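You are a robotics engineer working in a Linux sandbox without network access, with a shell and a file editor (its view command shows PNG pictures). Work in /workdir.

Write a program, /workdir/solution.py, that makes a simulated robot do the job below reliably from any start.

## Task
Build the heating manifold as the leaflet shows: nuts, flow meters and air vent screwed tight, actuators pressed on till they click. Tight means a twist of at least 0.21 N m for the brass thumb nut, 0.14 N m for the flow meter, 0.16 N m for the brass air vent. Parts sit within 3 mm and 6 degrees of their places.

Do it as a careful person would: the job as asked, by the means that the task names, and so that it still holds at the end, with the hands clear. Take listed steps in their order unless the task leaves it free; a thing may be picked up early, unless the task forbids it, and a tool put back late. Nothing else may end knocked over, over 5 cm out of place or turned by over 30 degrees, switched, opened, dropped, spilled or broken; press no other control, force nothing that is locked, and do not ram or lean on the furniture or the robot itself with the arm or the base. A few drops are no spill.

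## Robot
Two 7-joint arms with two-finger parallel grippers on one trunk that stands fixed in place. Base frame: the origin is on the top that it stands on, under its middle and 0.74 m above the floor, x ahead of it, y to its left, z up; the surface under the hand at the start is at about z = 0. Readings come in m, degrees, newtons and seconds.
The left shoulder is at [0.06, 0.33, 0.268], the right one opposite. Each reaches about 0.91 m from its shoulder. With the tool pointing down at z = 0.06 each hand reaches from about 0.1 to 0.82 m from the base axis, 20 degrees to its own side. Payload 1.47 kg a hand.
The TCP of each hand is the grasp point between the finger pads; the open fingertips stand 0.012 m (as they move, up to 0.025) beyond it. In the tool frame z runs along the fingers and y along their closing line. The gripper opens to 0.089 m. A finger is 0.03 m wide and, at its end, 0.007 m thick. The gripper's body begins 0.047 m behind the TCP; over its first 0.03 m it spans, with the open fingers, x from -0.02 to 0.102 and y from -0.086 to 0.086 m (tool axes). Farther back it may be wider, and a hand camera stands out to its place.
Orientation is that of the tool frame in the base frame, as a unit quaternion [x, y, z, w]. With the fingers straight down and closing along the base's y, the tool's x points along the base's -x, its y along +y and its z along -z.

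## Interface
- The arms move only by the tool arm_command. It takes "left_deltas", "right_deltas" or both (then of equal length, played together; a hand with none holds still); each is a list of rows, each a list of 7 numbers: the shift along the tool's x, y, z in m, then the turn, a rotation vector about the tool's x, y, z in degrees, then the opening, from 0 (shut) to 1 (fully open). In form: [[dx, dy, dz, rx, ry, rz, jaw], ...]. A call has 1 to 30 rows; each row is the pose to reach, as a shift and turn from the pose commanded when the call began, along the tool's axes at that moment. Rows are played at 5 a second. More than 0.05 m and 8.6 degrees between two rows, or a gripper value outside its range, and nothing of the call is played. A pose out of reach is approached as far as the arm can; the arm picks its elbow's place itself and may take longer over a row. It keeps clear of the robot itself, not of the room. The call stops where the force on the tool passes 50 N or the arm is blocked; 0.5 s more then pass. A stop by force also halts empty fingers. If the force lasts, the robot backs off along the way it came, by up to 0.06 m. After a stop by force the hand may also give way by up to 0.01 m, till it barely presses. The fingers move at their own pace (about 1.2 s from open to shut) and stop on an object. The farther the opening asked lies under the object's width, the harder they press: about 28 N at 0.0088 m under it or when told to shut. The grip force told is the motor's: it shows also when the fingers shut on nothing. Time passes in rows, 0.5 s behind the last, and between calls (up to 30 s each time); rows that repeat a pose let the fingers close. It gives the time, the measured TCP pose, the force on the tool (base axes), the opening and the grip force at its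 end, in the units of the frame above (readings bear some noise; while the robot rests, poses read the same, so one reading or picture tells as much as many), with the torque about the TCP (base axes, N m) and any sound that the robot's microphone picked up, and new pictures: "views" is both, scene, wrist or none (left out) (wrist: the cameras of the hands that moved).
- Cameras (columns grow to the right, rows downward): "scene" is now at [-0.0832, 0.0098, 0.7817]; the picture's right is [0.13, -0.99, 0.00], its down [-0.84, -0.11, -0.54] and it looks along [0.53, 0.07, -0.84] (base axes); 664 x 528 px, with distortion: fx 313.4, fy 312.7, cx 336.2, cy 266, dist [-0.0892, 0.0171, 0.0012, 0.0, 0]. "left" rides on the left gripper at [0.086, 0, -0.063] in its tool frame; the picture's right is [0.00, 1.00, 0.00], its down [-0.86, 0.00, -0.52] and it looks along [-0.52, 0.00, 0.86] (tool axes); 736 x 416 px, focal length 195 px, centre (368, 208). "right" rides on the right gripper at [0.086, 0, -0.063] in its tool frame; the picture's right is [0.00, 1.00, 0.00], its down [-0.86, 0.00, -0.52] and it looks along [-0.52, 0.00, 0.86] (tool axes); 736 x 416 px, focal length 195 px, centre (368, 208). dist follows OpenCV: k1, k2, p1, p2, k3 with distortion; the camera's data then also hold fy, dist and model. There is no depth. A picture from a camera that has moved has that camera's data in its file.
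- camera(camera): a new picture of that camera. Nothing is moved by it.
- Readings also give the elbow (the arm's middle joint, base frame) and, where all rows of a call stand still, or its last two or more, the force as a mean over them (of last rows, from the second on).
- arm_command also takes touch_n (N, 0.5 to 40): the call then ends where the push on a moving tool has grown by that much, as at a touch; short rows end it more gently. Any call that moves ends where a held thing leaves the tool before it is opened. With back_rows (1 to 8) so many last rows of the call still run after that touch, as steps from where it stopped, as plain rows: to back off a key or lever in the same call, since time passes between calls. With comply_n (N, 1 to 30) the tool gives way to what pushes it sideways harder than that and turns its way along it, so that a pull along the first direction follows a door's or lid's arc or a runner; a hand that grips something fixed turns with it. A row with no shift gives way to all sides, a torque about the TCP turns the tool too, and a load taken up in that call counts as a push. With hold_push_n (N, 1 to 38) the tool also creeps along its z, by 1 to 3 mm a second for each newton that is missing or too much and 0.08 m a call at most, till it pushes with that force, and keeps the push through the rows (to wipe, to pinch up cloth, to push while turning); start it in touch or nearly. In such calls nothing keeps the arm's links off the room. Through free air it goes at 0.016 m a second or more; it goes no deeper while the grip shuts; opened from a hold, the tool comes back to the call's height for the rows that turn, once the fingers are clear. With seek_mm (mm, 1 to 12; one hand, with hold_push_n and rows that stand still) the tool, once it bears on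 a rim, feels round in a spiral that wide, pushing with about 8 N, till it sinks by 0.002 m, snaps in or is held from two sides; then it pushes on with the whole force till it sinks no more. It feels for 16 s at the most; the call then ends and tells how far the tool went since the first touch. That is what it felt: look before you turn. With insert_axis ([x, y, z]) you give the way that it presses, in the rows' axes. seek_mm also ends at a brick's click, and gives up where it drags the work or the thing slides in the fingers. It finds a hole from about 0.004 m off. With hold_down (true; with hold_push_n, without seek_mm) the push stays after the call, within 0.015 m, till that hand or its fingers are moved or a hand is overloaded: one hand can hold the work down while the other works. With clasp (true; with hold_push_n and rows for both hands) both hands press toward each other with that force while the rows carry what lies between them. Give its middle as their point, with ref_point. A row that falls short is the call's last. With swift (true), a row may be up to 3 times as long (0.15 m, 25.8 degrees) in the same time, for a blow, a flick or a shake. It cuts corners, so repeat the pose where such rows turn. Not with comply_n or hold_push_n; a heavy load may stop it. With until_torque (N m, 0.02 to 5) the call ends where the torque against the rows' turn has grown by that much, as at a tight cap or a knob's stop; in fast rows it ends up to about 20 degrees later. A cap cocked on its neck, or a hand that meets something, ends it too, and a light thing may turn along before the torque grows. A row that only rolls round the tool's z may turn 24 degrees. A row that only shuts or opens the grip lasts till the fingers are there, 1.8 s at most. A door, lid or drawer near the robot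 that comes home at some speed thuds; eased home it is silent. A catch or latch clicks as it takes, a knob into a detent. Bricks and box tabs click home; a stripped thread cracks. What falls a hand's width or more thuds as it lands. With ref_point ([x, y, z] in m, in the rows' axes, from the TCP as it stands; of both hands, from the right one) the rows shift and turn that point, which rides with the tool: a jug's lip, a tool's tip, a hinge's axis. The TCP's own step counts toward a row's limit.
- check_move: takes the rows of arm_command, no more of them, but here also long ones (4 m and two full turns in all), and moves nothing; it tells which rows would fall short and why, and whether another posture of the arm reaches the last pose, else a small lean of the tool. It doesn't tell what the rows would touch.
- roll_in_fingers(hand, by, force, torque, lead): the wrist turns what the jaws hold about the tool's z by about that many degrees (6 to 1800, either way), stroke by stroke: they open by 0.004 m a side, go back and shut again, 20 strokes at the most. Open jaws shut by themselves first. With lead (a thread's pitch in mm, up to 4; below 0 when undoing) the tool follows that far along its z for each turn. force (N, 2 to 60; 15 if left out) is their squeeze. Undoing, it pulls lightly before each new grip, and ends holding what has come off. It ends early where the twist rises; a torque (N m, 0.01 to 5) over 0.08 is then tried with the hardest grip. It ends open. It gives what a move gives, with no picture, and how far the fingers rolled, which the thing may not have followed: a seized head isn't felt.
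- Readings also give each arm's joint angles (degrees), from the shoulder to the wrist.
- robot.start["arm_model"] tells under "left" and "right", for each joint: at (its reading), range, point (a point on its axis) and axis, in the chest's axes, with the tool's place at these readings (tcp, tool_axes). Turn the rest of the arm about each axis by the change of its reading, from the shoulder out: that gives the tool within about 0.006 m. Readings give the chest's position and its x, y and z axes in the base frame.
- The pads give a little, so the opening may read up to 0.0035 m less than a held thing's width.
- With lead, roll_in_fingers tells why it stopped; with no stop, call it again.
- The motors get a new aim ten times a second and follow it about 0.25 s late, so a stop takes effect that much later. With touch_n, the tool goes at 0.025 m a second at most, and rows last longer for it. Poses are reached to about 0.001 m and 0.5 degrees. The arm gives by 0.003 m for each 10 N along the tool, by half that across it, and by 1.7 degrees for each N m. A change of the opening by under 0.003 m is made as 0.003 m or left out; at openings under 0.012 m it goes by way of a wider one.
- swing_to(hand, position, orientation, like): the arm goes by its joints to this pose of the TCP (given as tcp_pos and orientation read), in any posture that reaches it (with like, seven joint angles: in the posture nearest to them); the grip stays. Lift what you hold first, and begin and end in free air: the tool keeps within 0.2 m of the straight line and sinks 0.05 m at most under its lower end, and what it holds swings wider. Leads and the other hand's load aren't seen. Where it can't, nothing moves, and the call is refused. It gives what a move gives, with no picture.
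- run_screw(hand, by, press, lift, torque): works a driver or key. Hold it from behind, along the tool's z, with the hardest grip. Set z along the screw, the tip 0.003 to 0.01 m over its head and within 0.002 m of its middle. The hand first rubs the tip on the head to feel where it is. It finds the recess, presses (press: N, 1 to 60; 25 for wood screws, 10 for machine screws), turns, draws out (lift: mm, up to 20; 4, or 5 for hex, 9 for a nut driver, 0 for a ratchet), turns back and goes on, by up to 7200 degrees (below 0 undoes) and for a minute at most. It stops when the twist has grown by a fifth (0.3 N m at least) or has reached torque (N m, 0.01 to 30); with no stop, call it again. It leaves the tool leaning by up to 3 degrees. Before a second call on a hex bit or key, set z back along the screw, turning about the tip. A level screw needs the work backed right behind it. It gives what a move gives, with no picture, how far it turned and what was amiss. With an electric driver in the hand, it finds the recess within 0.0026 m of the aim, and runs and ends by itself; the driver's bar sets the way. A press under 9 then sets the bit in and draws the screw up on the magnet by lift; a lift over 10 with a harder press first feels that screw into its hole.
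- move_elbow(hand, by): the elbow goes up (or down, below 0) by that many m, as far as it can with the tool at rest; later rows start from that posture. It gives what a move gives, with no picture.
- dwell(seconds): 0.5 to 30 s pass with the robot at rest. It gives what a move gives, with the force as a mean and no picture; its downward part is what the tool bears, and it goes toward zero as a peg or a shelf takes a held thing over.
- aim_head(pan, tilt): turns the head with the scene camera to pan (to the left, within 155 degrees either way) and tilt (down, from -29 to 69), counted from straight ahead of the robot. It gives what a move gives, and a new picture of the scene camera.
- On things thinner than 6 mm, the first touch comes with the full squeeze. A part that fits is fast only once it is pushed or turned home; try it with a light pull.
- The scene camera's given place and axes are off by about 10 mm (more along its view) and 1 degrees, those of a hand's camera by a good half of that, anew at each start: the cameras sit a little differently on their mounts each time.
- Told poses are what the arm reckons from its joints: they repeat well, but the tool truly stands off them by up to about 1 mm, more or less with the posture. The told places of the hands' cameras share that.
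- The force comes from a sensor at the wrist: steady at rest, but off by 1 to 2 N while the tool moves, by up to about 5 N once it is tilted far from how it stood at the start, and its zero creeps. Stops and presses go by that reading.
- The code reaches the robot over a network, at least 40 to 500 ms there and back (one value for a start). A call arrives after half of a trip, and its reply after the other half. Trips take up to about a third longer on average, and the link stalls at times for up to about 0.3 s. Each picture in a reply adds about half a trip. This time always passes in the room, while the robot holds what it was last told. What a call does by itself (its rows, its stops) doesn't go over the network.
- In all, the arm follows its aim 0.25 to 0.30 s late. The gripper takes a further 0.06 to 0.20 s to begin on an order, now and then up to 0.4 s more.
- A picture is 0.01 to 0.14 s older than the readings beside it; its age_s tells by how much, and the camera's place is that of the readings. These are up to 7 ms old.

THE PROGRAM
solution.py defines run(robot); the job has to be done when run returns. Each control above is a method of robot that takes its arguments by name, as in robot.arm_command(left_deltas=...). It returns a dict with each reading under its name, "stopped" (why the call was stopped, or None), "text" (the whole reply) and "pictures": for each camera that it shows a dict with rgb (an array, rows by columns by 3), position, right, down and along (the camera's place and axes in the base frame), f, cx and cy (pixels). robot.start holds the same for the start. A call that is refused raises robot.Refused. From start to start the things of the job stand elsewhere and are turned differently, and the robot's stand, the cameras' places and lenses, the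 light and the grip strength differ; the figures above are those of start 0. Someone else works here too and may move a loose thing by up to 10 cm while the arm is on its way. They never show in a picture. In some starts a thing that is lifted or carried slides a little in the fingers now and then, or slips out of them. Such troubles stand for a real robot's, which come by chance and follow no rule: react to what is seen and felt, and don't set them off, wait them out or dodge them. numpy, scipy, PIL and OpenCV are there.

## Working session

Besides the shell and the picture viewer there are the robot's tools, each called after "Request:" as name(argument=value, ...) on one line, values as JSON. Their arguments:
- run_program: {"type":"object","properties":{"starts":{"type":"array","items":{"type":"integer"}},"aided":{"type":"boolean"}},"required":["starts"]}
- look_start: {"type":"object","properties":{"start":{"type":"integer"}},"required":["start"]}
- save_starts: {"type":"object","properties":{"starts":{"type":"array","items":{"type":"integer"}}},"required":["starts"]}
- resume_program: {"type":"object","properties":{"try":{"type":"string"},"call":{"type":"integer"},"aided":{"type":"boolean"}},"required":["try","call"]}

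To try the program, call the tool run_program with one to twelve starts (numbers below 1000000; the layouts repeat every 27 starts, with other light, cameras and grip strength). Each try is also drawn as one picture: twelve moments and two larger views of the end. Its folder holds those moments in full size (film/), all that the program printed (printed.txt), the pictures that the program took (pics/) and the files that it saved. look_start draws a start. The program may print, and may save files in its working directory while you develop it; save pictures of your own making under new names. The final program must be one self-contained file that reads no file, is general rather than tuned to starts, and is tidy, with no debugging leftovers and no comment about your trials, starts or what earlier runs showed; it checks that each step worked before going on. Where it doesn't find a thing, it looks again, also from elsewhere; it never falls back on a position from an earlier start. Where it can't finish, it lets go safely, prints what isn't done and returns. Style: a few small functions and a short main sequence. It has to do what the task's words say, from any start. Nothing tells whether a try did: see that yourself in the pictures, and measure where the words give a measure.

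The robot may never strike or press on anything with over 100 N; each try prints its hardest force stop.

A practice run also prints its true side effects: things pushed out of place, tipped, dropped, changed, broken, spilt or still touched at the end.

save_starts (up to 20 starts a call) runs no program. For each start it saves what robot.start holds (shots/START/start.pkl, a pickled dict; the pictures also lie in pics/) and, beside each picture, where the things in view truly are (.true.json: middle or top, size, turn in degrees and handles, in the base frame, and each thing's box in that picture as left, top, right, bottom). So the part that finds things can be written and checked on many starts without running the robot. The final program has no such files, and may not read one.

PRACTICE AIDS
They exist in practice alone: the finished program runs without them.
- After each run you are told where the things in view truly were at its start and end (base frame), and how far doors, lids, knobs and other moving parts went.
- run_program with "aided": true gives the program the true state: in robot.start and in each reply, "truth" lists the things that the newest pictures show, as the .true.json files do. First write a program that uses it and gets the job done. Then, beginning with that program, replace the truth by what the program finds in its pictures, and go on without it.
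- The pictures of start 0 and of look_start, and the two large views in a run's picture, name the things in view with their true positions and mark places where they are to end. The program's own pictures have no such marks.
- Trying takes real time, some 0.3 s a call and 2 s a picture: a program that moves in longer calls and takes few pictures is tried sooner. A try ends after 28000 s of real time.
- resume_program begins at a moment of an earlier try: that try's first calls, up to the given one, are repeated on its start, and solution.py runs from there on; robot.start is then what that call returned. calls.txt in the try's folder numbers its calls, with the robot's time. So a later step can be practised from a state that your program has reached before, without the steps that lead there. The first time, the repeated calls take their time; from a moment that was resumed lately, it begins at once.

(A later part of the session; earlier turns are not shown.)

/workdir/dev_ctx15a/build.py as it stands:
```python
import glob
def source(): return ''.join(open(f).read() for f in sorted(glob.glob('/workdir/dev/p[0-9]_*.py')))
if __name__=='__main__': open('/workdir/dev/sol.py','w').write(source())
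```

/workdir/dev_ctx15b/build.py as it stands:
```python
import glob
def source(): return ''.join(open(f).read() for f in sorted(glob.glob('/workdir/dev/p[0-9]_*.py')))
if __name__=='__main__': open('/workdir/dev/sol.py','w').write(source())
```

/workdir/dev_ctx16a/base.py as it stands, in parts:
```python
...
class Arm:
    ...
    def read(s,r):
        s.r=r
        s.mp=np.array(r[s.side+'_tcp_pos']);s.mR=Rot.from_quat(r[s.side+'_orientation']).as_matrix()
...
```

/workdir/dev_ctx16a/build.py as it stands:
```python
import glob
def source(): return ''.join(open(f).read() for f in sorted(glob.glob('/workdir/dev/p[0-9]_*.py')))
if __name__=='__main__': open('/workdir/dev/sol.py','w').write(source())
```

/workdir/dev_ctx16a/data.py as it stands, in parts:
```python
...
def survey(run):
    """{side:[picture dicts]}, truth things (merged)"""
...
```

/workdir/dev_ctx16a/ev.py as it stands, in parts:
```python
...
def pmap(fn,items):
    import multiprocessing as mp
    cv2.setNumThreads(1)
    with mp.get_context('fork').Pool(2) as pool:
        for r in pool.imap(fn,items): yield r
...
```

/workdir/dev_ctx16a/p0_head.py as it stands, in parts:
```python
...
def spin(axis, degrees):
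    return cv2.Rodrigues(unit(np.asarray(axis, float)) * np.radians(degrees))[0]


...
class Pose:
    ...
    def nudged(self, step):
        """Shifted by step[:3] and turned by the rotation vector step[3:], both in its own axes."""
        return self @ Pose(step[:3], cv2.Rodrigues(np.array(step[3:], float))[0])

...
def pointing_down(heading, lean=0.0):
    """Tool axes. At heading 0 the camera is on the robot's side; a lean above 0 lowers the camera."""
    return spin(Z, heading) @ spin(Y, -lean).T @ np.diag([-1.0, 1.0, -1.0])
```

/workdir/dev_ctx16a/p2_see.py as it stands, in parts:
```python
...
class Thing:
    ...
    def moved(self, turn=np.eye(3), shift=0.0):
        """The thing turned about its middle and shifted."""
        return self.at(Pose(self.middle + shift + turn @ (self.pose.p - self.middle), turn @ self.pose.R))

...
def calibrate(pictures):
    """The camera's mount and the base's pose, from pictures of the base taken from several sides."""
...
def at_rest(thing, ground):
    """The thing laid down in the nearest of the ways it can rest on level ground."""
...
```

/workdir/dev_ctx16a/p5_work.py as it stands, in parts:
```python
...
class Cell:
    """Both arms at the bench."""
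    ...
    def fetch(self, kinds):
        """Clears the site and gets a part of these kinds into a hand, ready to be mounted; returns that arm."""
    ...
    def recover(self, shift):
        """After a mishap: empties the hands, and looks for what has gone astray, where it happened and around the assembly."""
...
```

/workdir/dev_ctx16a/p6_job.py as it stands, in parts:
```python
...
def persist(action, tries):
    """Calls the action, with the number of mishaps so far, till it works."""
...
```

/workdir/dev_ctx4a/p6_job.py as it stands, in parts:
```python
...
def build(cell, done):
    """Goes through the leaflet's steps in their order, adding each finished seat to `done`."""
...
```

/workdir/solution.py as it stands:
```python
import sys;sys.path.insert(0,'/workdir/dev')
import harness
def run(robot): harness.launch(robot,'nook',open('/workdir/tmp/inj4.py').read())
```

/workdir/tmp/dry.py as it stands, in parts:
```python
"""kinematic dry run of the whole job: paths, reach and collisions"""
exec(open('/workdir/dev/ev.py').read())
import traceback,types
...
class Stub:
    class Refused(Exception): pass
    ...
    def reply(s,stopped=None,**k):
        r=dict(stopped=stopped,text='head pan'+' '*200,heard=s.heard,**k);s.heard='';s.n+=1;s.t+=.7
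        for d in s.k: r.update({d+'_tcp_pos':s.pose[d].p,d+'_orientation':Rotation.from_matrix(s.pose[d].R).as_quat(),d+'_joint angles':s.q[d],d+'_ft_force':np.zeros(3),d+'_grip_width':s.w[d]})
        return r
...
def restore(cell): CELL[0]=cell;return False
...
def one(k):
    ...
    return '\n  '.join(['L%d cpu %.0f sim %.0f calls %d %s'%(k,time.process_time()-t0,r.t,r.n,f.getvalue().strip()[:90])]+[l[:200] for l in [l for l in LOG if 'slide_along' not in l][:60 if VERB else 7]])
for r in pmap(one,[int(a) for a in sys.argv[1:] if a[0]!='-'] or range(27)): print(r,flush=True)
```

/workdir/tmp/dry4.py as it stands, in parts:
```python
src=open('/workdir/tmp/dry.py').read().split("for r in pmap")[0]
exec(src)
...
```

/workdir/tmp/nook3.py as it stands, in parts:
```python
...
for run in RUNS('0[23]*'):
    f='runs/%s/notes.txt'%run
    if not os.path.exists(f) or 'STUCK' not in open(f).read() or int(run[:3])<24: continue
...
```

Request:
run_program(starts=[522,523,524,525,526,527,528,529,530,531,532,533], aided=true)

```text
start 522: the program ran to its end; ended at 480 s after 236 calls; force stops 0; side effects: mf meter1 is still touched; picture: runs/038_start522/film.png
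truly, at the start (base frame, m): red flow bar middle [0.42, 0.417, 0.051], turned -179.0 degrees; blue return bar middle [0.408, 0.345, 0.051], turned 0.0 degrees; clamp strap middle [0.213, 0.189, 0.012], turned -43.0 degrees; clamp strap middle [0.205, -0.123, 0.012], turned -95.0 degrees; red lock collar middle [0.305, -0.118, 0.016], turned 158.0 degrees; red lock collar middle [0.514, -0.185, 0.016], turned 157.0 degrees; red lock collar middle [0.203, -0.229, 0.014], turned -168.0 degrees; red thermometer middle [0.301, -0.334, 0.016], turned -43.0 degrees; blue thermometer middle [0.49, -0.317, 0.025], turned 91.0 degrees; brass thumb nut middle [0.42, 0.492, 0.016], turned 150.0 degrees; brass thumb nut middle [0.464, -0.153, 0.016], turned 87.0 degrees; flow meter middle [0.461, -0.206, 0.02], turned 47.0 degrees; flow meter middle [0.217, -0.039, 0.018], turned 67.0 degrees; flow meter middle [0.348, -0.266, 0.02], turned -155.0 degrees; brass air vent middle [0.121, 0.058, 0.016], turned 5.0 degrees; white actuator middle [0.412, -0.202, 0.03], turned -54.0 degrees
truly, at the end (base frame, m): red flow bar middle [0.42, 0.417, 0.051], turned -179.0 degrees; blue return bar middle [0.408, 0.345, 0.051], turned 0.0 degrees; clamp strap middle [0.213, 0.189, 0.012], turned -43.0 degrees; clamp strap middle [0.205, -0.123, 0.012], turned -95.0 degrees; red lock collar middle [0.305, -0.118, 0.016], turned 158.0 degrees; red lock collar middle [0.514, -0.185, 0.016], turned 157.0 degrees; red lock collar middle [0.203, -0.229, 0.014], turned -168.0 degrees; red thermometer middle [0.301, -0.334, 0.016], turned -43.0 degrees; blue thermometer middle [0.49, -0.317, 0.025], turned 91.0 degrees; brass thumb nut middle [0.42, 0.492, 0.016], turned 150.0 degrees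; brass thumb nut middle [0.464, -0.153, 0.016], turned 87.0 degrees; flow meter middle [0.461, -0.206, 0.02], turned 47.0 degrees; flow meter middle [0.36, 0.0, 0.16], turned -69.0 degrees; flow meter middle [0.348, -0.266, 0.02], turned -155.0 degrees; brass air vent middle [0.121, 0.058, 0.016], turned 5.0 degrees; white actuator middle [0.412, -0.202, 0.03], turned -54.0 degrees
fetched meter 0
fetched meter 0
fetched meter 0
fetched meter 0
fetched meter 0

start 523: the program ran to its end; ended at 479 s after 228 calls; force stops 0; side effects: mf vent is still touched; picture: runs/038_start523/film.png
truly, at the start (base frame, m): red flow bar middle [0.434, 0.428, 0.048], turned 22.0 degrees; blue return bar middle [0.408, 0.295, 0.051], turned 0.0 degrees; clamp strap middle [0.21, 0.157, 0.013], turned -17.0 degrees; clamp strap middle [0.243, -0.036, 0.014], turned -52.0 degrees; red lock collar middle [0.201, 0.054, 0.013], turned 79.0 degrees; red lock collar middle [0.216, -0.275, 0.016], turned -176.0 degrees; red lock collar middle [0.327, -0.133, 0.016], turned -74.0 degrees; red thermometer middle [0.53, -0.298, 0.025], turned 20.0 degrees; blue thermometer middle [0.34, -0.298, 0.025], turned 12.0 degrees; brass thumb nut middle [0.198, 0.298, 0.009], turned 132.0 degrees; brass thumb nut middle [0.226, -0.129, 0.016], turned -173.0 degrees; flow meter middle [0.329, -0.379, 0.017], turned -113.0 degrees; flow meter middle [0.389, -0.377, 0.017], turned -84.0 degrees; flow meter middle [0.481, -0.281, 0.02], turned -60.0 degrees; brass air vent middle [0.277, 0.085, 0.024], turned -92.0 degrees; white actuator middle [0.268, -0.206, 0.03], turned -162.0 degrees
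truly, at the end (base frame, m): red flow bar middle [0.434, 0.428, 0.048], turned 22.0 degrees; blue return bar middle [0.408, 0.295, 0.051], turned 0.0 degrees; clamp strap middle [0.21, 0.157, 0.013], turned -17.0 degrees; clamp strap middle [0.243, -0.036, 0.014], turned -52.0 degrees; red lock collar middle [0.201, 0.054, 0.013], turned 79.0 degrees; red lock collar middle [0.216, -0.275, 0.016], turned -176.0 degrees; red lock collar middle [0.327, -0.133, 0.016], turned -74.0 degrees; red thermometer middle [0.53, -0.298, 0.025], turned 20.0 degrees; blue thermometer middle [0.34, -0.298, 0.025], turned 12.0 degrees; brass thumb nut middle [0.198, 0.298, 0.009], turned 132.0 degrees; brass thumb nut middle [0.226, -0.129, 0.016], turned -173.0 degrees; flow meter middle [0.329, -0.379, 0.017], turned -113.0 degrees; flow meter middle [0.389, -0.377, 0.017], turned -85.0 degrees; flow meter middle [0.481, -0.281, 0.02], turned -60.0 degrees; brass air vent middle [0.36, 0.001, 0.142], turned 117.0 degrees; white actuator middle [0.268, -0.206, 0.03], turned -162.0 degrees
fetched vent 0
fetched vent 0
fetched vent 0
fetched vent 0
fetched vent 0

start 524: the program ran to its end; ended at 462 s after 213 calls; force stops 0; side effects: mf meter2 is still touched; picture: runs/038_start524/film.png
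truly, at the start (base frame, m): red flow bar middle [0.384, 0.354, 0.05], turned 22.0 degrees; blue return bar middle [0.358, 0.245, 0.051], turned 0.0 degrees; clamp strap middle [0.146, 0.186, 0.012], turned -20.0 degrees; clamp strap middle [0.205, -0.103, 0.017], turned -43.0 degrees; red lock collar middle [0.424, -0.212, 0.016], turned -70.0 degrees; red lock collar middle [0.348, -0.209, 0.016], turned -1.0 degrees; red lock collar middle [0.357, -0.349, 0.016], turned 93.0 degrees; blue thermometer middle [0.39, -0.444, 0.016], turned 88.0 degrees; brass thumb nut middle [0.433, 0.195, 0.016], turned 175.0 degrees; brass thumb nut middle [0.174, -0.201, 0.016], turned 99.0 degrees; flow meter middle [0.167, 0.052, 0.02], turned 138.0 degrees; flow meter middle [0.248, -0.346, 0.02], turned -173.0 degrees; flow meter middle [0.345, -0.441, 0.016], turned -102.0 degrees; brass air vent middle [0.372, -0.267, 0.025], turned 51.0 degrees; white actuator middle [0.495, -0.365, 0.03], turned 73.0 degrees; white actuator middle [0.509, -0.233, 0.03], turned 119.0 degrees
truly, at the end (base frame, m): red flow bar middle [0.384, 0.354, 0.05], turned 22.0 degrees; blue return bar middle [0.358, 0.245, 0.051], turned 0.0 degrees; clamp strap middle [0.146, 0.186, 0.012], turned -20.0 degrees; clamp strap middle [0.205, -0.103, 0.017], turned -43.0 degrees; red lock collar middle [0.424, -0.212, 0.016], turned -70.0 degrees; red lock collar middle [0.348, -0.209, 0.016], turned -1.0 degrees; red lock collar middle [0.357, -0.349, 0.016], turned 93.0 degrees; red thermometer middle [0.162, -0.445, 0.016], turned 81.0 degrees; blue thermometer middle [0.39, -0.444, 0.016], turned 88.0 degrees; brass thumb nut middle [0.433, 0.195, 0.016], turned 175.0 degrees; brass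 thumb nut middle [0.174, -0.201, 0.016], turned 99.0 degrees; flow meter middle [0.167, 0.052, 0.02], turned 138.0 degrees; flow meter middle [0.248, -0.346, 0.02], turned -173.0 degrees; flow meter middle [0.36, -0.001, 0.16], turned -165.0 degrees; brass air vent middle [0.372, -0.267, 0.025], turned 51.0 degrees; white actuator middle [0.495, -0.365, 0.03], turned 73.0 degrees
fetched meter 0
fetched meter 0
fetched meter 0
fetched meter 0
fetched meter 0

start 525: the program ran to its end; ended at 496 s after 221 calls; force stops 0; side effects: mf meter1 is still touched; picture: runs/038_start525/film.png
truly, at the start (base frame, m): red flow bar middle [0.433, 0.404, 0.048], turned -139.0 degrees; blue return bar middle [0.408, 0.245, 0.051], turned 0.0 degrees; clamp strap middle [0.234, 0.098, 0.014], turned -36.0 degrees; clamp strap middle [0.237, -0.068, 0.014], turned 141.0 degrees; red lock collar middle [0.396, -0.362, 0.016], turned 118.0 degrees; red lock collar middle [0.332, -0.434, 0.014], turned -12.0 degrees; red lock collar middle [0.2, -0.358, 0.012], turned -155.0 degrees; red thermometer middle [0.261, -0.251, 0.025], turned 103.0 degrees; blue thermometer middle [0.254, -0.437, 0.016], turned 18.0 degrees; brass thumb nut middle [0.216, 0.208, 0.016], turned -135.0 degrees; brass thumb nut middle [0.548, -0.335, 0.016], turned -158.0 degrees; flow meter middle [0.194, -0.295, 0.016], turned -154.0 degrees; flow meter middle [0.407, -0.417, 0.018], turned 161.0 degrees; flow meter middle [0.493, -0.399, 0.02], turned -82.0 degrees; brass air vent middle [0.091, -0.196, 0.016], turned -172.0 degrees; white actuator middle [0.287, -0.341, 0.03], turned 58.0 degrees
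truly, at the end (base frame, m): red flow bar middle [0.433, 0.404, 0.048], turned -139.0 degrees; blue return bar middle [0.408, 0.245, 0.051], turned 0.0 degrees; clamp strap middle [0.234, 0.098, 0.014], turned -36.0 degrees; clamp strap middle [0.237, -0.068, 0.014], turned 141.0 degrees; red lock collar middle [0.396, -0.362, 0.016], turned 118.0 degrees; red lock collar middle [0.332, -0.434, 0.014], turned -12.0 degrees; red lock collar middle [0.2, -0.358, 0.012], turned -155.0 degrees; red thermometer middle [0.261, -0.251, 0.025], turned 103.0 degrees; blue thermometer middle [0.254, -0.437, 0.016], turned 18.0 degrees; brass thumb nut middle [0.216, 0.208, 0.016], turned -135.0 degrees; brass thumb nut middle [0.548, -0.335, 0.016], turned -158.0 degrees; flow meter middle [0.194, -0.295, 0.016], turned -156.0 degrees; flow meter middle [0.361, 0.0, 0.16], turned 74.0 degrees; flow meter middle [0.493, -0.399, 0.02], turned -82.0 degrees; brass air vent middle [0.091, -0.196, 0.016], turned -172.0 degrees; white actuator middle [0.287, -0.341, 0.03], turned 58.0 degrees
fetched meter 0
fetched meter 0
fetched meter 0
fetched meter 0
fetched meter 0

start 526: the program ran to its end; ended at 652 s after 292 calls; force stops 0; side effects: mf meter0 is still touched; picture: runs/038_start526/film.png
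truly, at the start (base frame, m): red flow bar middle [0.406, 0.372, 0.047], turned -12.0 degrees; blue return bar middle [0.408, 0.195, 0.051], turned 0.0 degrees; clamp strap middle [0.228, 0.043, 0.013], turned -106.0 degrees; clamp strap middle [0.23, -0.051, 0.013], turned -85.0 degrees; red lock collar middle [0.21, -0.171, 0.016], turned -43.0 degrees; red lock collar middle [0.241, -0.414, 0.016], turned 171.0 degrees; red lock collar middle [0.309, -0.464, 0.016], turned 128.0 degrees; red thermometer middle [0.44, -0.386, 0.025], turned 39.0 degrees; blue thermometer middle [0.322, -0.304, 0.025], turned -9.0 degrees; brass thumb nut middle [0.258, 0.15, 0.016], turned -90.0 degrees; brass thumb nut middle [0.226, -0.465, 0.016], turned -124.0 degrees; flow meter middle [0.46, -0.565, 0.011], turned -126.0 degrees; flow meter middle [0.198, -0.284, 0.015], turned -133.0 degrees; flow meter middle [0.317, -0.244, 0.02], turned -150.0 degrees; brass air vent middle [0.412, -0.262, 0.024], turned -2.0 degrees; white actuator middle [0.543, -0.432, 0.03], turned 143.0 degrees
truly, at the end (base frame, m): red flow bar middle [0.406, 0.372, 0.047], turned -12.0 degrees; blue return bar middle [0.408, 0.195, 0.051], turned 0.0 degrees; clamp strap middle [0.228, 0.043, 0.013], turned -106.0 degrees; clamp strap middle [0.23, -0.051, 0.013], turned -85.0 degrees; red lock collar middle [0.21, -0.171, 0.016], turned -43.0 degrees; red lock collar middle [0.241, -0.414, 0.016], turned 171.0 degrees; red lock collar middle [0.309, -0.464, 0.016], turned 128.0 degrees; red thermometer middle [0.44, -0.386, 0.025], turned 39.0 degrees; blue thermometer middle [0.322, -0.304, 0.025], turned -9.0 degrees; brass thumb nut middle [0.258, 0.15, 0.016], turned -90.0 degrees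; flow meter middle [0.36, 0.001, 0.156], turned -109.0 degrees; flow meter middle [0.198, -0.284, 0.015], turned -133.0 degrees; flow meter middle [0.317, -0.244, 0.02], turned -150.0 degrees; brass air vent middle [0.412, -0.262, 0.024], turned -2.0 degrees; white actuator middle [0.543, -0.432, 0.03], turned 143.0 degrees; white actuator middle [0.309, -0.379, 0.03], turned 93.0 degrees
Trying again, as the meter slipped.
fetched meter 1
fetched meter 0
fetched meter 0
fetched meter 0
fetched meter 0

start 527: the program ran to its end; ended at 566 s after 259 calls; force stops 0; side effects: mf vent is still touched; picture: runs/038_start527/film.png
truly, at the start (base frame, m): red flow bar middle [0.358, 0.335, 0.051], turned 0.0 degrees; blue return bar middle [0.321, 0.414, 0.047], turned -6.0 degrees; clamp strap middle [0.378, 0.226, 0.017], turned -150.0 degrees; clamp strap middle [0.163, 0.146, 0.012], turned -80.0 degrees; red lock collar middle [0.284, -0.279, 0.016], turned 52.0 degrees; red lock collar middle [0.287, -0.348, 0.016], turned -91.0 degrees; red lock collar middle [0.219, -0.108, 0.016], turned -15.0 degrees; red thermometer middle [0.162, -0.352, 0.025], turned 93.0 degrees; blue thermometer middle [0.356, -0.266, 0.025], turned 160.0 degrees; brass thumb nut middle [0.206, 0.243, 0.016], turned 139.0 degrees; brass thumb nut middle [0.442, -0.191, 0.016], turned 88.0 degrees; flow meter middle [0.29, -0.215, 0.02], turned 165.0 degrees; flow meter middle [0.367, -0.212, 0.02], turned -91.0 degrees; flow meter middle [0.226, -0.246, 0.02], turned -145.0 degrees; brass air vent middle [0.484, -0.287, 0.025], turned -94.0 degrees; white actuator middle [0.375, -0.349, 0.03], turned 112.0 degrees
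truly, at the end (base frame, m): red flow bar middle [0.358, 0.335, 0.051], turned 0.0 degrees; blue return bar middle [0.321, 0.414, 0.047], turned -6.0 degrees; clamp strap middle [0.378, 0.226, 0.017], turned -150.0 degrees; clamp strap middle [0.162, 0.147, 0.012], turned -81.0 degrees; red lock collar middle [0.284, -0.279, 0.016], turned 52.0 degrees; red lock collar middle [0.287, -0.348, 0.016], turned -91.0 degrees; red lock collar middle [0.219, -0.108, 0.016], turned -15.0 degrees; red thermometer middle [0.162, -0.352, 0.025], turned 93.0 degrees; blue thermometer middle [0.356, -0.266, 0.025], turned 160.0 degrees; brass thumb nut middle [0.206, 0.243, 0.016], turned 139.0 degrees; brass thumb nut middle [0.442, -0.191, 0.016], turned 88.0 degrees; flow meter middle [0.29, -0.215, 0.02], turned 165.0 degrees; flow meter middle [0.367, -0.212, 0.02], turned -91.0 degrees; flow meter middle [0.226, -0.246, 0.02], turned -145.0 degrees; brass air vent middle [0.359, 0.001, 0.143], turned -101.0 degrees; white actuator middle [0.375, -0.349, 0.03], turned 112.0 degrees
fetched vent 0
fetched vent 0
fetched vent 0
Trying again, as the vent slipped.
fetched vent 1
fetched vent 0

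start 528: the program ran to its end; ended at 517 s after 213 calls; force stops 0; side effects: mf meter0 is still touched; picture: runs/038_start528/film.png
truly, at the start (base frame, m): red flow bar middle [0.342, 0.398, 0.05], turned -21.0 degrees; blue return bar middle [0.408, 0.295, 0.051], turned 0.0 degrees; clamp strap middle [0.241, 0.149, 0.017], turned -165.0 degrees; clamp strap middle [0.257, -0.133, 0.017], turned -14.0 degrees; red lock collar middle [0.374, -0.141, 0.016], turned -34.0 degrees; red lock collar middle [0.328, -0.253, 0.016], turned -90.0 degrees; red lock collar middle [0.457, -0.275, 0.016], turned 73.0 degrees; red thermometer middle [0.573, -0.334, 0.025], turned 57.0 degrees; blue thermometer middle [0.464, -0.439, 0.016], turned 161.0 degrees; brass thumb nut middle [0.217, 0.293, 0.016], turned 53.0 degrees; brass thumb nut middle [0.332, -0.308, 0.016], turned 4.0 degrees; flow meter middle [0.403, -0.301, 0.02], turned 4.0 degrees; flow meter middle [0.158, -0.258, 0.011], turned -44.0 degrees; flow meter middle [0.259, -0.257, 0.02], turned -164.0 degrees; brass air vent middle [0.19, -0.143, 0.02], turned -177.0 degrees; white actuator middle [0.372, -0.394, 0.026], turned -114.0 degrees
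truly, at the end (base frame, m): red flow bar middle [0.342, 0.398, 0.05], turned -21.0 degrees; blue return bar middle [0.408, 0.295, 0.051], turned 0.0 degrees; clamp strap middle [0.241, 0.149, 0.017], turned -165.0 degrees; clamp strap middle [0.257, -0.133, 0.017], turned -14.0 degrees; red lock collar middle [0.374, -0.141, 0.016], turned -34.0 degrees; red lock collar middle [0.328, -0.253, 0.016], turned -90.0 degrees; red lock collar middle [0.457, -0.275, 0.016], turned 73.0 degrees; red thermometer middle [0.573, -0.334, 0.025], turned 57.0 degrees; blue thermometer middle [0.464, -0.439, 0.016], turned 161.0 degrees; brass thumb nut middle [0.217, 0.293, 0.016], turned 53.0 degrees; brass thumb nut middle [0.332, -0.308, 0.016], turned 4.0 degrees; flow meter middle [0.36, 0.0, 0.161], turned -140.0 degrees; flow meter middle [0.158, -0.258, 0.011], turned -44.0 degrees; flow meter middle [0.259, -0.257, 0.02], turned -164.0 degrees; brass air vent middle [0.19, -0.144, 0.02], turned -170.0 degrees; white actuator middle [0.372, -0.394, 0.026], turned -114.0 degrees
fetched meter 0
fetched meter 0
fetched meter 0
fetched meter 0
fetched meter 0

start 529: the program ran to its end; ended at 509 s after 229 calls; force stops 0; side effects: mf vent is still touched; picture: runs/038_start529/film.png
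truly, at the start (base frame, m): red flow bar middle [0.318, 0.486, 0.048], turned -39.0 degrees; blue return bar middle [0.358, 0.345, 0.051], turned 0.0 degrees; clamp strap middle [0.173, 0.196, 0.017], turned -162.0 degrees; clamp strap middle [0.234, 0.068, 0.017], turned -1.0 degrees; red lock collar middle [0.174, 0.025, 0.016], turned 35.0 degrees; red lock collar middle [0.3, -0.337, 0.013], turned -11.0 degrees; red lock collar middle [0.364, -0.266, 0.016], turned -75.0 degrees; red thermometer middle [0.395, -0.344, 0.012], turned -173.0 degrees; blue thermometer middle [0.366, -0.205, 0.025], turned 172.0 degrees; brass thumb nut middle [0.272, 0.291, 0.016], turned -22.0 degrees; brass thumb nut middle [0.23, -0.259, 0.016], turned 131.0 degrees; flow meter middle [0.477, -0.28, 0.02], turned 171.0 degrees; flow meter middle [0.149, -0.116, 0.015], turned -115.0 degrees; flow meter middle [0.21, -0.201, 0.02], turned -162.0 degrees; brass air vent middle [0.454, -0.347, 0.02], turned -89.0 degrees; white actuator middle [0.268, -0.096, 0.03], turned -37.0 degrees
truly, at the end (base frame, m): red flow bar middle [0.318, 0.486, 0.048], turned -39.0 degrees; blue return bar middle [0.358, 0.345, 0.051], turned 0.0 degrees; clamp strap middle [0.173, 0.196, 0.017], turned -162.0 degrees; clamp strap middle [0.234, 0.068, 0.017], turned -1.0 degrees; red lock collar middle [0.174, 0.025, 0.016], turned 35.0 degrees; red lock collar middle [0.3, -0.337, 0.013], turned -11.0 degrees; red lock collar middle [0.364, -0.266, 0.016], turned -75.0 degrees; red thermometer middle [0.395, -0.344, 0.012], turned -173.0 degrees; blue thermometer middle [0.366, -0.205, 0.025], turned 172.0 degrees; brass thumb nut middle [0.272, 0.291, 0.016], turned -22.0 degrees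; brass thumb nut middle [0.23, -0.259, 0.016], turned 131.0 degrees; flow meter middle [0.477, -0.28, 0.02], turned 171.0 degrees; flow meter middle [0.149, -0.117, 0.015], turned -115.0 degrees; flow meter middle [0.21, -0.201, 0.02], turned -162.0 degrees; brass air vent middle [0.359, 0.0, 0.142], turned 101.0 degrees; white actuator middle [0.268, -0.096, 0.03], turned -37.0 degrees
fetched vent 0
fetched vent 0
fetched vent 0
fetched vent 0
fetched vent 0

start 530: the program ran to its end; ended at 488 s after 204 calls; force stops 0; side effects: mf collar2 is still touched; picture: runs/038_start530/film.png
truly, at the start (base frame, m): red flow bar middle [0.434, 0.289, 0.048], turned -2.0 degrees; blue return bar middle [0.408, 0.245, 0.051], turned 0.0 degrees; clamp strap middle [0.2, 0.143, 0.012], turned 77.0 degrees; clamp strap middle [0.203, 0.081, 0.012], turned -99.0 degrees; red lock collar middle [0.229, -0.411, 0.016], turned -113.0 degrees; red lock collar middle [0.423, -0.436, 0.013], turned -105.0 degrees; red lock collar middle [0.222, -0.148, 0.016], turned 75.0 degrees; red thermometer middle [0.289, -0.443, 0.016], turned -53.0 degrees; blue thermometer middle [0.569, -0.279, 0.025], turned -109.0 degrees; brass thumb nut middle [0.281, 0.357, 0.016], turned -23.0 degrees; brass thumb nut middle [0.319, -0.187, 0.016], turned 13.0 degrees; flow meter middle [0.311, -0.377, 0.02], turned 179.0 degrees; flow meter middle [0.219, -0.336, 0.018], turned -85.0 degrees; flow meter middle [0.319, -0.317, 0.02], turned -157.0 degrees; brass air vent middle [0.253, -0.199, 0.025], turned 88.0 degrees; white actuator middle [0.233, 0.013, 0.03], turned 74.0 degrees
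truly, at the end (base frame, m): red flow bar middle [0.434, 0.289, 0.048], turned -2.0 degrees; blue return bar middle [0.408, 0.245, 0.051], turned 0.0 degrees; clamp strap middle [0.2, 0.143, 0.012], turned 77.0 degrees; clamp strap middle [0.203, 0.081, 0.012], turned -99.0 degrees; red lock collar middle [0.229, -0.411, 0.016], turned -113.0 degrees; red lock collar middle [0.423, -0.436, 0.013], turned -105.0 degrees; red lock collar middle [0.361, 0.0, 0.149], turned -107.0 degrees; red thermometer middle [0.289, -0.443, 0.016], turned -53.0 degrees; blue thermometer middle [0.569, -0.279, 0.025], turned -109.0 degrees; brass thumb nut middle [0.281, 0.357, 0.016], turned -23.0 degrees; brass thumb nut middle [0.319, -0.187, 0.016], turned 13.0 degrees; flow meter middle [0.311, -0.377, 0.02], turned 179.0 degrees; flow meter middle [0.219, -0.336, 0.018], turned -85.0 degrees; flow meter middle [0.319, -0.317, 0.02], turned -157.0 degrees; brass air vent middle [0.253, -0.199, 0.025], turned 88.0 degrees; white actuator middle [0.233, 0.013, 0.03], turned 74.0 degrees
fetched collar 0
fetched collar 0
fetched collar 0
fetched collar 0
fetched collar 0

start 531: the program ran to its end; ended at 490 s after 212 calls; force stops 0; side effects: mf dial flow is still touched; picture: runs/038_start531/film.png
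truly, at the start (base frame, m): red flow bar middle [0.385, 0.493, 0.048], turned -40.0 degrees; blue return bar middle [0.358, 0.345, 0.051], turned 0.0 degrees; clamp strap middle [0.168, 0.368, 0.017], turned 178.0 degrees; clamp strap middle [0.193, -0.019, 0.013], turned 86.0 degrees; red lock collar middle [0.426, -0.337, 0.013], turned -180.0 degrees; red lock collar middle [0.456, -0.256, 0.016], turned -17.0 degrees; red lock collar middle [0.257, -0.339, 0.012], turned 14.0 degrees; red thermometer middle [0.481, -0.342, 0.016], turned -54.0 degrees; blue thermometer middle [0.333, -0.339, 0.016], turned 68.0 degrees; brass thumb nut middle [0.172, 0.035, 0.016], turned -1.0 degrees; brass thumb nut middle [0.149, -0.124, 0.011], turned -162.0 degrees; flow meter middle [0.299, -0.236, 0.02], turned -23.0 degrees; flow meter middle [0.204, -0.307, 0.02], turned 164.0 degrees; flow meter middle [0.152, -0.221, 0.015], turned -65.0 degrees; brass air vent middle [0.379, -0.265, 0.025], turned -64.0 degrees; white actuator middle [0.363, -0.128, 0.03], turned 45.0 degrees
truly, at the end (base frame, m): red flow bar middle [0.385, 0.493, 0.048], turned -40.0 degrees; blue return bar middle [0.358, 0.345, 0.051], turned 0.0 degrees; clamp strap middle [0.193, -0.019, 0.013], turned 86.0 degrees; red lock collar middle [0.426, -0.337, 0.013], turned -180.0 degrees; red lock collar middle [0.456, -0.256, 0.016], turned -17.0 degrees; red lock collar middle [0.257, -0.339, 0.012], turned 14.0 degrees; red thermometer middle [0.356, 0.003, 0.142], turned 68.0 degrees; blue thermometer middle [0.333, -0.339, 0.016], turned 68.0 degrees; brass thumb nut middle [0.172, 0.035, 0.016], turned -1.0 degrees; brass thumb nut middle [0.149, -0.124, 0.011], turned -162.0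 degrees; flow meter middle [0.299, -0.236, 0.02], turned -23.0 degrees; flow meter middle [0.204, -0.307, 0.02], turned 164.0 degrees; flow meter middle [0.152, -0.221, 0.015], turned -65.0 degrees; brass air vent middle [0.379, -0.265, 0.025], turned -64.0 degrees; white actuator middle [0.363, -0.128, 0.03], turned 45.0 degrees; white actuator middle [0.353, -0.193, 0.035], turned -90.0 degrees
fetched red thermometer 0
fetched red thermometer 0
fetched red thermometer 0
fetched red thermometer 0
fetched red thermometer 0

start 532: the program ran to its end; ended at 533 s after 230 calls; force stops 0; side effects: mf head2 is still touched; picture: runs/038_start532/film.png
truly, at the start (base frame, m): red flow bar middle [0.32, 0.383, 0.047], turned 175.0 degrees; blue return bar middle [0.34, 0.248, 0.05], turned 1.0 degrees; clamp strap middle [0.242, 0.035, 0.013], turned -75.0 degrees; clamp strap middle [0.203, -0.215, 0.013], turned 8.0 degrees; red lock collar middle [0.37, -0.301, 0.016], turned 113.0 degrees; red lock collar middle [0.543, -0.346, 0.016], turned 34.0 degrees; red lock collar middle [0.454, -0.44, 0.012], turned -139.0 degrees; red thermometer middle [0.484, -0.304, 0.027], turned -7.0 degrees; blue thermometer middle [0.528, -0.44, 0.016], turned -127.0 degrees; brass thumb nut middle [0.406, 0.319, 0.016], turned 7.0 degrees; brass thumb nut middle [0.221, -0.111, 0.016], turned -72.0 degrees; flow meter middle [0.197, -0.356, 0.016], turned -168.0 degrees; flow meter middle [0.45, -0.206, 0.02], turned -141.0 degrees; flow meter middle [0.405, -0.436, 0.016], turned -62.0 degrees; brass air vent middle [0.293, -0.029, 0.025], turned 68.0 degrees; white actuator middle [0.275, -0.254, 0.03], turned 43.0 degrees
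truly, at the end (base frame, m): red flow bar middle [0.32, 0.383, 0.047], turned 175.0 degrees; blue return bar middle [0.34, 0.248, 0.05], turned 1.0 degrees; clamp strap middle [0.242, 0.035, 0.013], turned -75.0 degrees; clamp strap middle [0.203, -0.215, 0.013], turned 8.0 degrees; red lock collar middle [0.37, -0.301, 0.016], turned 113.0 degrees; red lock collar middle [0.543, -0.346, 0.016], turned 34.0 degrees; red lock collar middle [0.454, -0.44, 0.012], turned -139.0 degrees; red thermometer middle [0.484, -0.304, 0.027], turned -7.0 degrees; blue thermometer middle [0.528, -0.44, 0.016], turned -127.0 degrees; brass thumb nut middle [0.406, 0.319, 0.016], turned 7.0 degrees; brass thumb nut middle [0.221, -0.111, 0.016], turned -72.0 degrees; flow meter middle [0.197, -0.356, 0.016], turned -168.0 degrees; flow meter middle [0.45, -0.206, 0.02], turned -141.0 degrees; flow meter middle [0.405, -0.436, 0.016], turned -61.0 degrees; brass air vent middle [0.293, -0.029, 0.025], turned 68.0 degrees; white actuator middle [0.275, -0.254, 0.03], turned 43.0 degrees
fetched actuator 0
fetched actuator 0
fetched actuator 0
fetched actuator 0
fetched actuator 0

start 533: the program ran to its end; ended at 544 s after 228 calls; force stops 0; side effects: mf nut0 is still touched; picture: runs/038_start533/film.png
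truly, at the start (base frame, m): red flow bar middle [0.39, 0.506, 0.048], turned 21.0 degrees; blue return bar middle [0.364, 0.381, 0.051], turned 172.0 degrees; clamp strap middle [0.153, 0.193, 0.013], turned -166.0 degrees; clamp strap middle [0.193, 0.022, 0.014], turned -62.0 degrees; red lock collar middle [0.45, -0.307, 0.016], turned -53.0 degrees; red lock collar middle [0.291, -0.243, 0.016], turned -99.0 degrees; red lock collar middle [0.383, -0.335, 0.013], turned -110.0 degrees; red thermometer middle [0.522, -0.259, 0.025], turned -39.0 degrees; blue thermometer middle [0.274, -0.342, 0.016], turned -60.0 degrees; brass thumb nut middle [0.4, 0.29, 0.016], turned -2.0 degrees; brass thumb nut middle [0.228, -0.169, 0.016], turned 57.0 degrees; flow meter middle [0.178, -0.218, 0.02], turned -64.0 degrees; flow meter middle [0.5, -0.155, 0.02], turned 171.0 degrees; flow meter middle [0.147, -0.164, 0.016], turned -158.0 degrees; brass air vent middle [0.428, -0.12, 0.037], turned -90.0 degrees; white actuator middle [0.363, -0.213, 0.03], turned -102.0 degrees
truly, at the end (base frame, m): red flow bar middle [0.39, 0.506, 0.048], turned 21.0 degrees; blue return bar middle [0.364, 0.381, 0.051], turned 172.0 degrees; clamp strap middle [0.153, 0.193, 0.013], turned -166.0 degrees; clamp strap middle [0.193, 0.022, 0.014], turned -62.0 degrees; red lock collar middle [0.45, -0.307, 0.016], turned -53.0 degrees; red lock collar middle [0.291, -0.243, 0.016], turned -99.0 degrees; red lock collar middle [0.383, -0.335, 0.013], turned -110.0 degrees; red thermometer middle [0.522, -0.259, 0.025], turned -39.0 degrees; blue thermometer middle [0.274, -0.342, 0.016], turned -60.0 degrees; brass thumb nut middle [0.36, 0.0, 0.147], turned -123.0 degrees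; brass thumb nut middle [0.228, -0.169, 0.016], turned 57.0 degrees; flow meter middle [0.178, -0.218, 0.02], turned -64.0 degrees; flow meter middle [0.5, -0.155, 0.02], turned 171.0 degrees; flow meter middle [0.147, -0.162, 0.016], turned 172.0 degrees; brass air vent middle [0.428, -0.12, 0.037], turned -90.0 degrees; white actuator middle [0.363, -0.213, 0.03], turned -102.0 degrees
Trying again, as the nut slipped.
fetched nut 1
fetched nut 0
fetched nut 0
fetched nut 0
fetched nut 0
```

```bash
cd /workdir; grep -H "INJECT\|STUCK\|TROUBLE\|push" runs/038_*/notes.txt | sed 's#runs/038_start##;s#/notes.txt##' | cut -c1-170; grep -h "take" runs/038_*/notes.txt | awk '{print $5}' | sort | uniq -c
```

```text
522:[77 206s] INJECT meter(65,117,20|117) right
522:[106 264s] INJECT meter(101,-109,15|85) left
522:[133 307s] INJECT meter(121,-71,11|96) left
522:[164 356s] INJECT meter(119,-91,11|97){2.3,16.8,0.3|0} left
522:[193 403s] INJECT meter(104,-68,19|114){15.8,-24.2,-7.9|-17} left
523:[74 205s] INJECT vent(104,-115,15|90) left
523:[103 256s] INJECT vent(104,90,15|90) left
523:[129 305s] INJECT vent(64,-114,15|90) left
523:[155 352s] INJECT vent(124,-111,22|115){-19.9,-3.7,-6.6|-25} left
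523:[185 405s] INJECT vent(111,-100,15|90){3.5,-8.9,1.0|0} left
524:[74 208s] INJECT meter(123,-52,27|134) right
524:[97 250s] INJECT meter(110,-56,11|97) right
524:[121 292s] INJECT meter(95,-158,22|120) right
524:[145 334s] INJECT meter(84,-125,11|98){11.0,-23.1,-0.2|-1} right
524:[175 395s] INJECT meter(67,129,17|110) left
525:[76 225s] INJECT meter(115,117,12|90) right
525:[102 272s] INJECT meter(114,85,11|97) right
525:[133 328s] INJECT meter(101,137,22|122) right
525:[159 380s] INJECT meter(112,-100,15|85) right
525:[183 425s] INJECT meter(106,-104,22|122){6.1,4.1,-11.4|-25} right
526:[75 212s] INJECT meter(103,116,11|97) right
526:[141 380s] TROUBLE the meter slipped
526:[168 426s] INJECT meter(123,52,11|97) right
526:[198 488s] INJECT meter(114,-123,12|92) left
526:[228 540s] INJECT meter(95,-133,11|97){22.2,8.2,0.3|0} left
526:[256 586s] INJECT meter(97,159,25|129) left
527:[79 215s] INJECT vent(98,-84,22|115) right
527:[106 268s] INJECT vent(95,-189,22|115) right
527:[137 332s] INJECT vent(73,-61,15|91){14.8,-21.8,0.7|-1} left
527:[167 395s] INJECT vent(117,80,18|78) right
527:[192 443s] TROUBLE the vent slipped
527:[220 497s] INJECT vent(102,-93,15|90) right
528:[74 223s] INJECT meter(83,-143,22|122) right
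528:[96 264s] INJECT TROUBLE the right arm does not reach that far
528:[119 318s] INJECT meter(111,-71,22|122) right
528:[149 387s] INJECT meter(92,146,23|123) left
528:[175 444s] INJECT meter(112,78,21|73) left
529:[75 208s] INJECT vent(85,101,20|107) right
529:[104 269s] INJECT vent(119,164,19|103) left
529:[135 334s] INJECT vent(107,131,18|78) right
529:[162 385s] INJECT vent(100,80,15|90){-19.9,18.9,1.0|0} right
529:[192 447s] INJECT vent(79,83,15|90){19.9,-2.7,0.0|0} left
530:[74 229s] INJECT collar(81,-66,7|0) right
530:[97 272s] INJECT collar(64,119,6|0) right
530:[122 318s] INJECT collar(120,50,6|0) right
530:[156 391s] INJECT TROUBLE the collar slipped
530:[184 454s] INJECT collar(118,-87,6|0){-20.8,14.3,0.5|0} right
531:[74 216s] INJECT red thermometer(113,133,16|25) right
531:[102 274s] INJECT red thermometer(88,-57,16|5) left
531:[133 333s] INJECT red thermometer(81,107,14|41) right
531:[162 394s] INJECT red thermometer(100,-97,14|41) left
531:[192 459s] INJECT red thermometer(69,-103,14|66) right
532:[73 211s] INJECT actuator(103,-88,27|115) right
532:[98 257s] INJECT actuator(67,-140,30|53) right
532:[130 324s] INJECT actuator(114,-62,27|65) left
532:[163 401s] INJECT actuator(87,-74,27|115) right
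532:[186 450s] INJECT actuator(107,84,21|90) right
533:[75 232s] INJECT nut(124,-83,7|0) left
533:[100 286s] TROUBLE the nut slipped
533:[128 348s] INJECT nut(113,-93,7|0){7.7,-9.1,0.0|0} left
533:[154 407s] INJECT nut(67,-54,9|25) right
533:[178 452s] INJECT nut(119,122,8|12) right
533:[203 500s] INJECT nut(121,103,7|0){-1.9,20.5,0.0|0} right
     29 left
     40 right
      1 thermometer(104,-99,12|53){-0.8,-0.5,-0.0|0}
      1 thermometer(118,139,12|53){-0.1,-0.3,-0.1|0}
      1 thermometer(480,-342,15|0){0.7,0.2,0.8|0}
      1 thermometer(62,-103,12|53){0.2,-0.7,0.1|0}
      1 thermometer(78,115,12|53){-0.3,-0.2,0.3|0}
      1 thermometer(95,-64,12|53){-0.3,-0.2,0.1|0}
```

```bash
cd /workdir && export OMP_NUM_THREADS=1 OPENBLAS_NUM_THREADS=1 && cat > tmp/dry5.py <<'E'
"""a zone that one arm cannot enter: does the planner turn to other ways?"""
import sys
if '-old' in sys.argv:
    import importlib.util;sys.path.insert(0,'/workdir/dev');import build
    import glob;build.source=lambda:''.join(open(f).read() for f in sorted(glob.glob('/workdir/dev_ctx15b/p[0-9]_*.py')))
exec(open('/workdir/tmp/dry.py').read().split("for r in pmap")[0])
_cmd,_swing=Stub.arm_command,Stub.swing_to
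walled=lambda d,p:d=='left' and p[1]<-0.03 and p[0]<0.15
def arm_command(s,left_deltas=None,right_deltas=None,**o):
    if left_deltas:
        p0=s.pose['left'];ok=list(itertools.takewhile(lambda r:not walled('left',p0.nudged(np.r_[r[:3],np.radians(r[3:6])]).p),left_deltas))
        if not ok: return s.reply()
        left_deltas=ok
    return _cmd(s,left_deltas,right_deltas,**o)
def swing_to(s,hand,position,orientation,like):
    if walled(hand,position): raise s.Refused('no')
    return _swing(s,hand,position,orientation,like)
Stub.arm_command,Stub.swing_to=arm_command,swing_to
def run(robot):
    cell=Cell(robot);restore(cell);cell.survey(0.0,cell.calibrate(0));b=cell.bench
    b.loose=[t for t in b.loose if t.kind!='meter'];PARTS['meter']=1
    t=Thing('meter',Pose([0,0,0.05],spin(Z,YAW[0])@spin(Y,90)));t=at_rest(t.moved(shift=np.array([.089,-.115,.03])-t.middle),b.ground);b.loose.append(t)
    b.loose=[u for u in b.loose if u is t or np.linalg.norm(u.middle-t.middle)>.07];Cell.search=lambda *a:None;b.missing=lambda *a:{}
    cell.go(cell.use(cell.arms[0]),Pose([.17,-.02,.127],pointing_down(90)))
    def act(m):
        if m: cell.recover(0)
        print('got it with',cell.fetch(['meter']).side,'after',m)
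    try: persist(act,12)
    except Trouble as e: print('FAILED',e)
YAW=[0]
import builtins
def job(y):
    YAW[0]=y;out=[];global print
    print=lambda *a:out.append(' '.join(map(str,a)));one(24);del print
    return '%d: %s'%(y,collections.Counter(out))
for r in pmap(job,[-50,-40,-30,60]): builtins.print(r,flush=True)
E
echo old; python3 tmp/dry5.py -old; echo new; python3 tmp/dry5.py; python3 tmp/dry.py 3 9 18 24
```

```text
old
-50: Counter({'got it with left after 0': 1})
-40: Counter({'Trying again, as the left arm was held up: it fell short.': 11, 'FAILED the left arm was held up: it fell short': 1})
-30: Counter({'Trying again, as the left arm is stuck.': 11, 'FAILED the left arm is stuck': 1})
60: Counter({'got it with left after 0': 1})
new
-50: Counter({'got it with left after 0': 1})
-40: Counter({'Trying again, as the left arm was held up: it fell short.': 1, 'got it with left after 1': 1})
-30: Counter({'Trying again, as the left arm is stuck.': 1, 'got it with left after 1': 1})
60: Counter({'got it with left after 0': 1})
L3 cpu 50 sim 1988 calls 632 The manifold is built.
  ELBOW right [ 105.  -44.  -85.  109.  -45.   80. -148.]
  SHORT ik right ['use', 'park'] [ 523. -354.  309.] tilt 15 [ 167. -115.   -4.  114. -141.  168. -140.]
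  SHORT ik right ['use', 'park'] [ 514. -362.  311.] tilt 20 [ 167. -115.   -4.  114. -141.  168. -140.]
  SHORT ik right ['use', 'park'] [ 505. -369.  314.] tilt 24 [ 167. -115.   -4.  114. -141.  168. -140.]
  SHORT ik right ['use', 'park'] [ 496. -377.  315.] tilt 28 [ 167. -115.   -4.  114. -141.  168. -140.]
  SHORT ik right ['use', 'park'] [ 487. -385.  317.] tilt 31 [ 167. -115.   -4.  114. -141.  168. -140.]
  SHORT ik right ['use', 'park'] [ 478. -393.  318.] tilt 34 [ 167. -115.   -4.  114. -141.  168. -140.]
L9 cpu 73 sim 1921 calls 613 The manifold is built.
  ELBOW right [  81.  -30.  -51.  129.  -24.   72. -139.]
  laid down nut(242,40,16|0)
  laid down meter(242,-20,20|97)
  laid down collar(242,-40,19|13)
L18 cpu 51 sim 1951 calls 620 The manifold is built.
  laid down strap(353,380,17|0)
  laid down nut(193,40,18|16)
  laid down meter(193,-60,20|97)
  laid down collar(193,-60,18|9)
  laid down collar(193,-60,19|16)
L24 cpu 42 sim 1917 calls 601 The manifold is built.
  ELBOW right [  75.  -31.  -65.  120.  -29.   75. -159.]
  JUMP right ['use', 'park'] [  75.  -31.  -65.  120.  -29.   75. -159.] [  17.  -12.  -18.  117.   -3.   74. -173.]
  laid down nut(193,80,18|16)
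  laid down collar(193,-100,18|11)
```

```bash
cd /workdir && export OMP_NUM_THREADS=1 OPENBLAS_NUM_THREADS=1 && python3 tmp/clean.py && diff tmp/solution_037.py solution.py; awk 'length>130' solution.py | wc -l; grep -n "note(\|record(\|checkpoint\|restore\|seen(\|open(\|import " solution.py | head -20; python3 -c "import solution; print(solution.run)"; rm -rf __pycache__; cp solution.py tmp/solution_039.py; rm -rf dev_ctx16a; cp -r dev dev_ctx16a
```

```text
2165 lines
1009c1009
<         self.clicks, self.failed = clicks, []
---
>         self.clicks, self.failed, self.barred = clicks, [], []
1060a1061,1066
>     def balked(self, goal, why):
>         """Notes that the hand did not get to the goal, so that other ways are tried next; returns the Trouble to raise."""
>         self.failed.append(goal)
>         self.barred.append(goal.p)
>         return Trouble(f"the {self.side} arm {why}")
> 
1063,1064c1069
<             self.failed.append(path[-1])
<             raise Trouble(f"the {self.side} arm was held up: {why}")
---
>             raise self.balked(path[-1], f"was held up: {why}")
1095a1101,1104
>     def barred_near(self, pose, within):
>         """How often the arm could not get to a place this near to the pose."""
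>         return sum(np.linalg.norm(pose.p - place) < within for place in self.barred)
> 
1098c1107,1108
<         failures = sum(np.linalg.norm(pose.p - old.p) < 0.03 and (pose.R * old.R).sum() > 2.85 for old in self.failed)
---
>         failures = self.barred_near(pose, 0.15) + sum(np.linalg.norm(pose.local(old.p) * [1, 1, 0.4]) < 0.03
>                                                       for old in self.failed if (pose.R * old.R).sum() > 2.85)
1150,1151c1160
<             self.failed.append(goal)
<             raise Trouble(f"out of the {self.side} arm's reach")
---
>             raise self.balked(goal, "does not reach that far")
1169c1178
<         raise Trouble(f"the {self.side} arm is stuck")
---
>         raise self.balked(goal, "is stuck")
1178d1186
<             self.failed.append(goal)
1180c1188,1189
<                 raise Trouble(f"the {self.side} arm met something")
---
>                 raise self.balked(goal, "met something")
>             self.failed.append(goal)
1573c1582,1583
<             if arm.strain(view) is not None:
---
>             past_post = arm.sign * view.p[1] < 0 and view.p[0] < min(0.05, thing.middle[0] - MM)
>             if not past_post and not arm.barred_near(view, 0.04) and arm.strain(view) is not None:
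0
8:import collections
9:import contextlib
10:import copy
11:import functools
12:import heapq
13:import itertools
15:import cv2
16:import numpy as np
17:from scipy.spatial import cKDTree
18:from scipy.spatial.transform import Rotation
<function run at 0x7fa12ab956c0>
```

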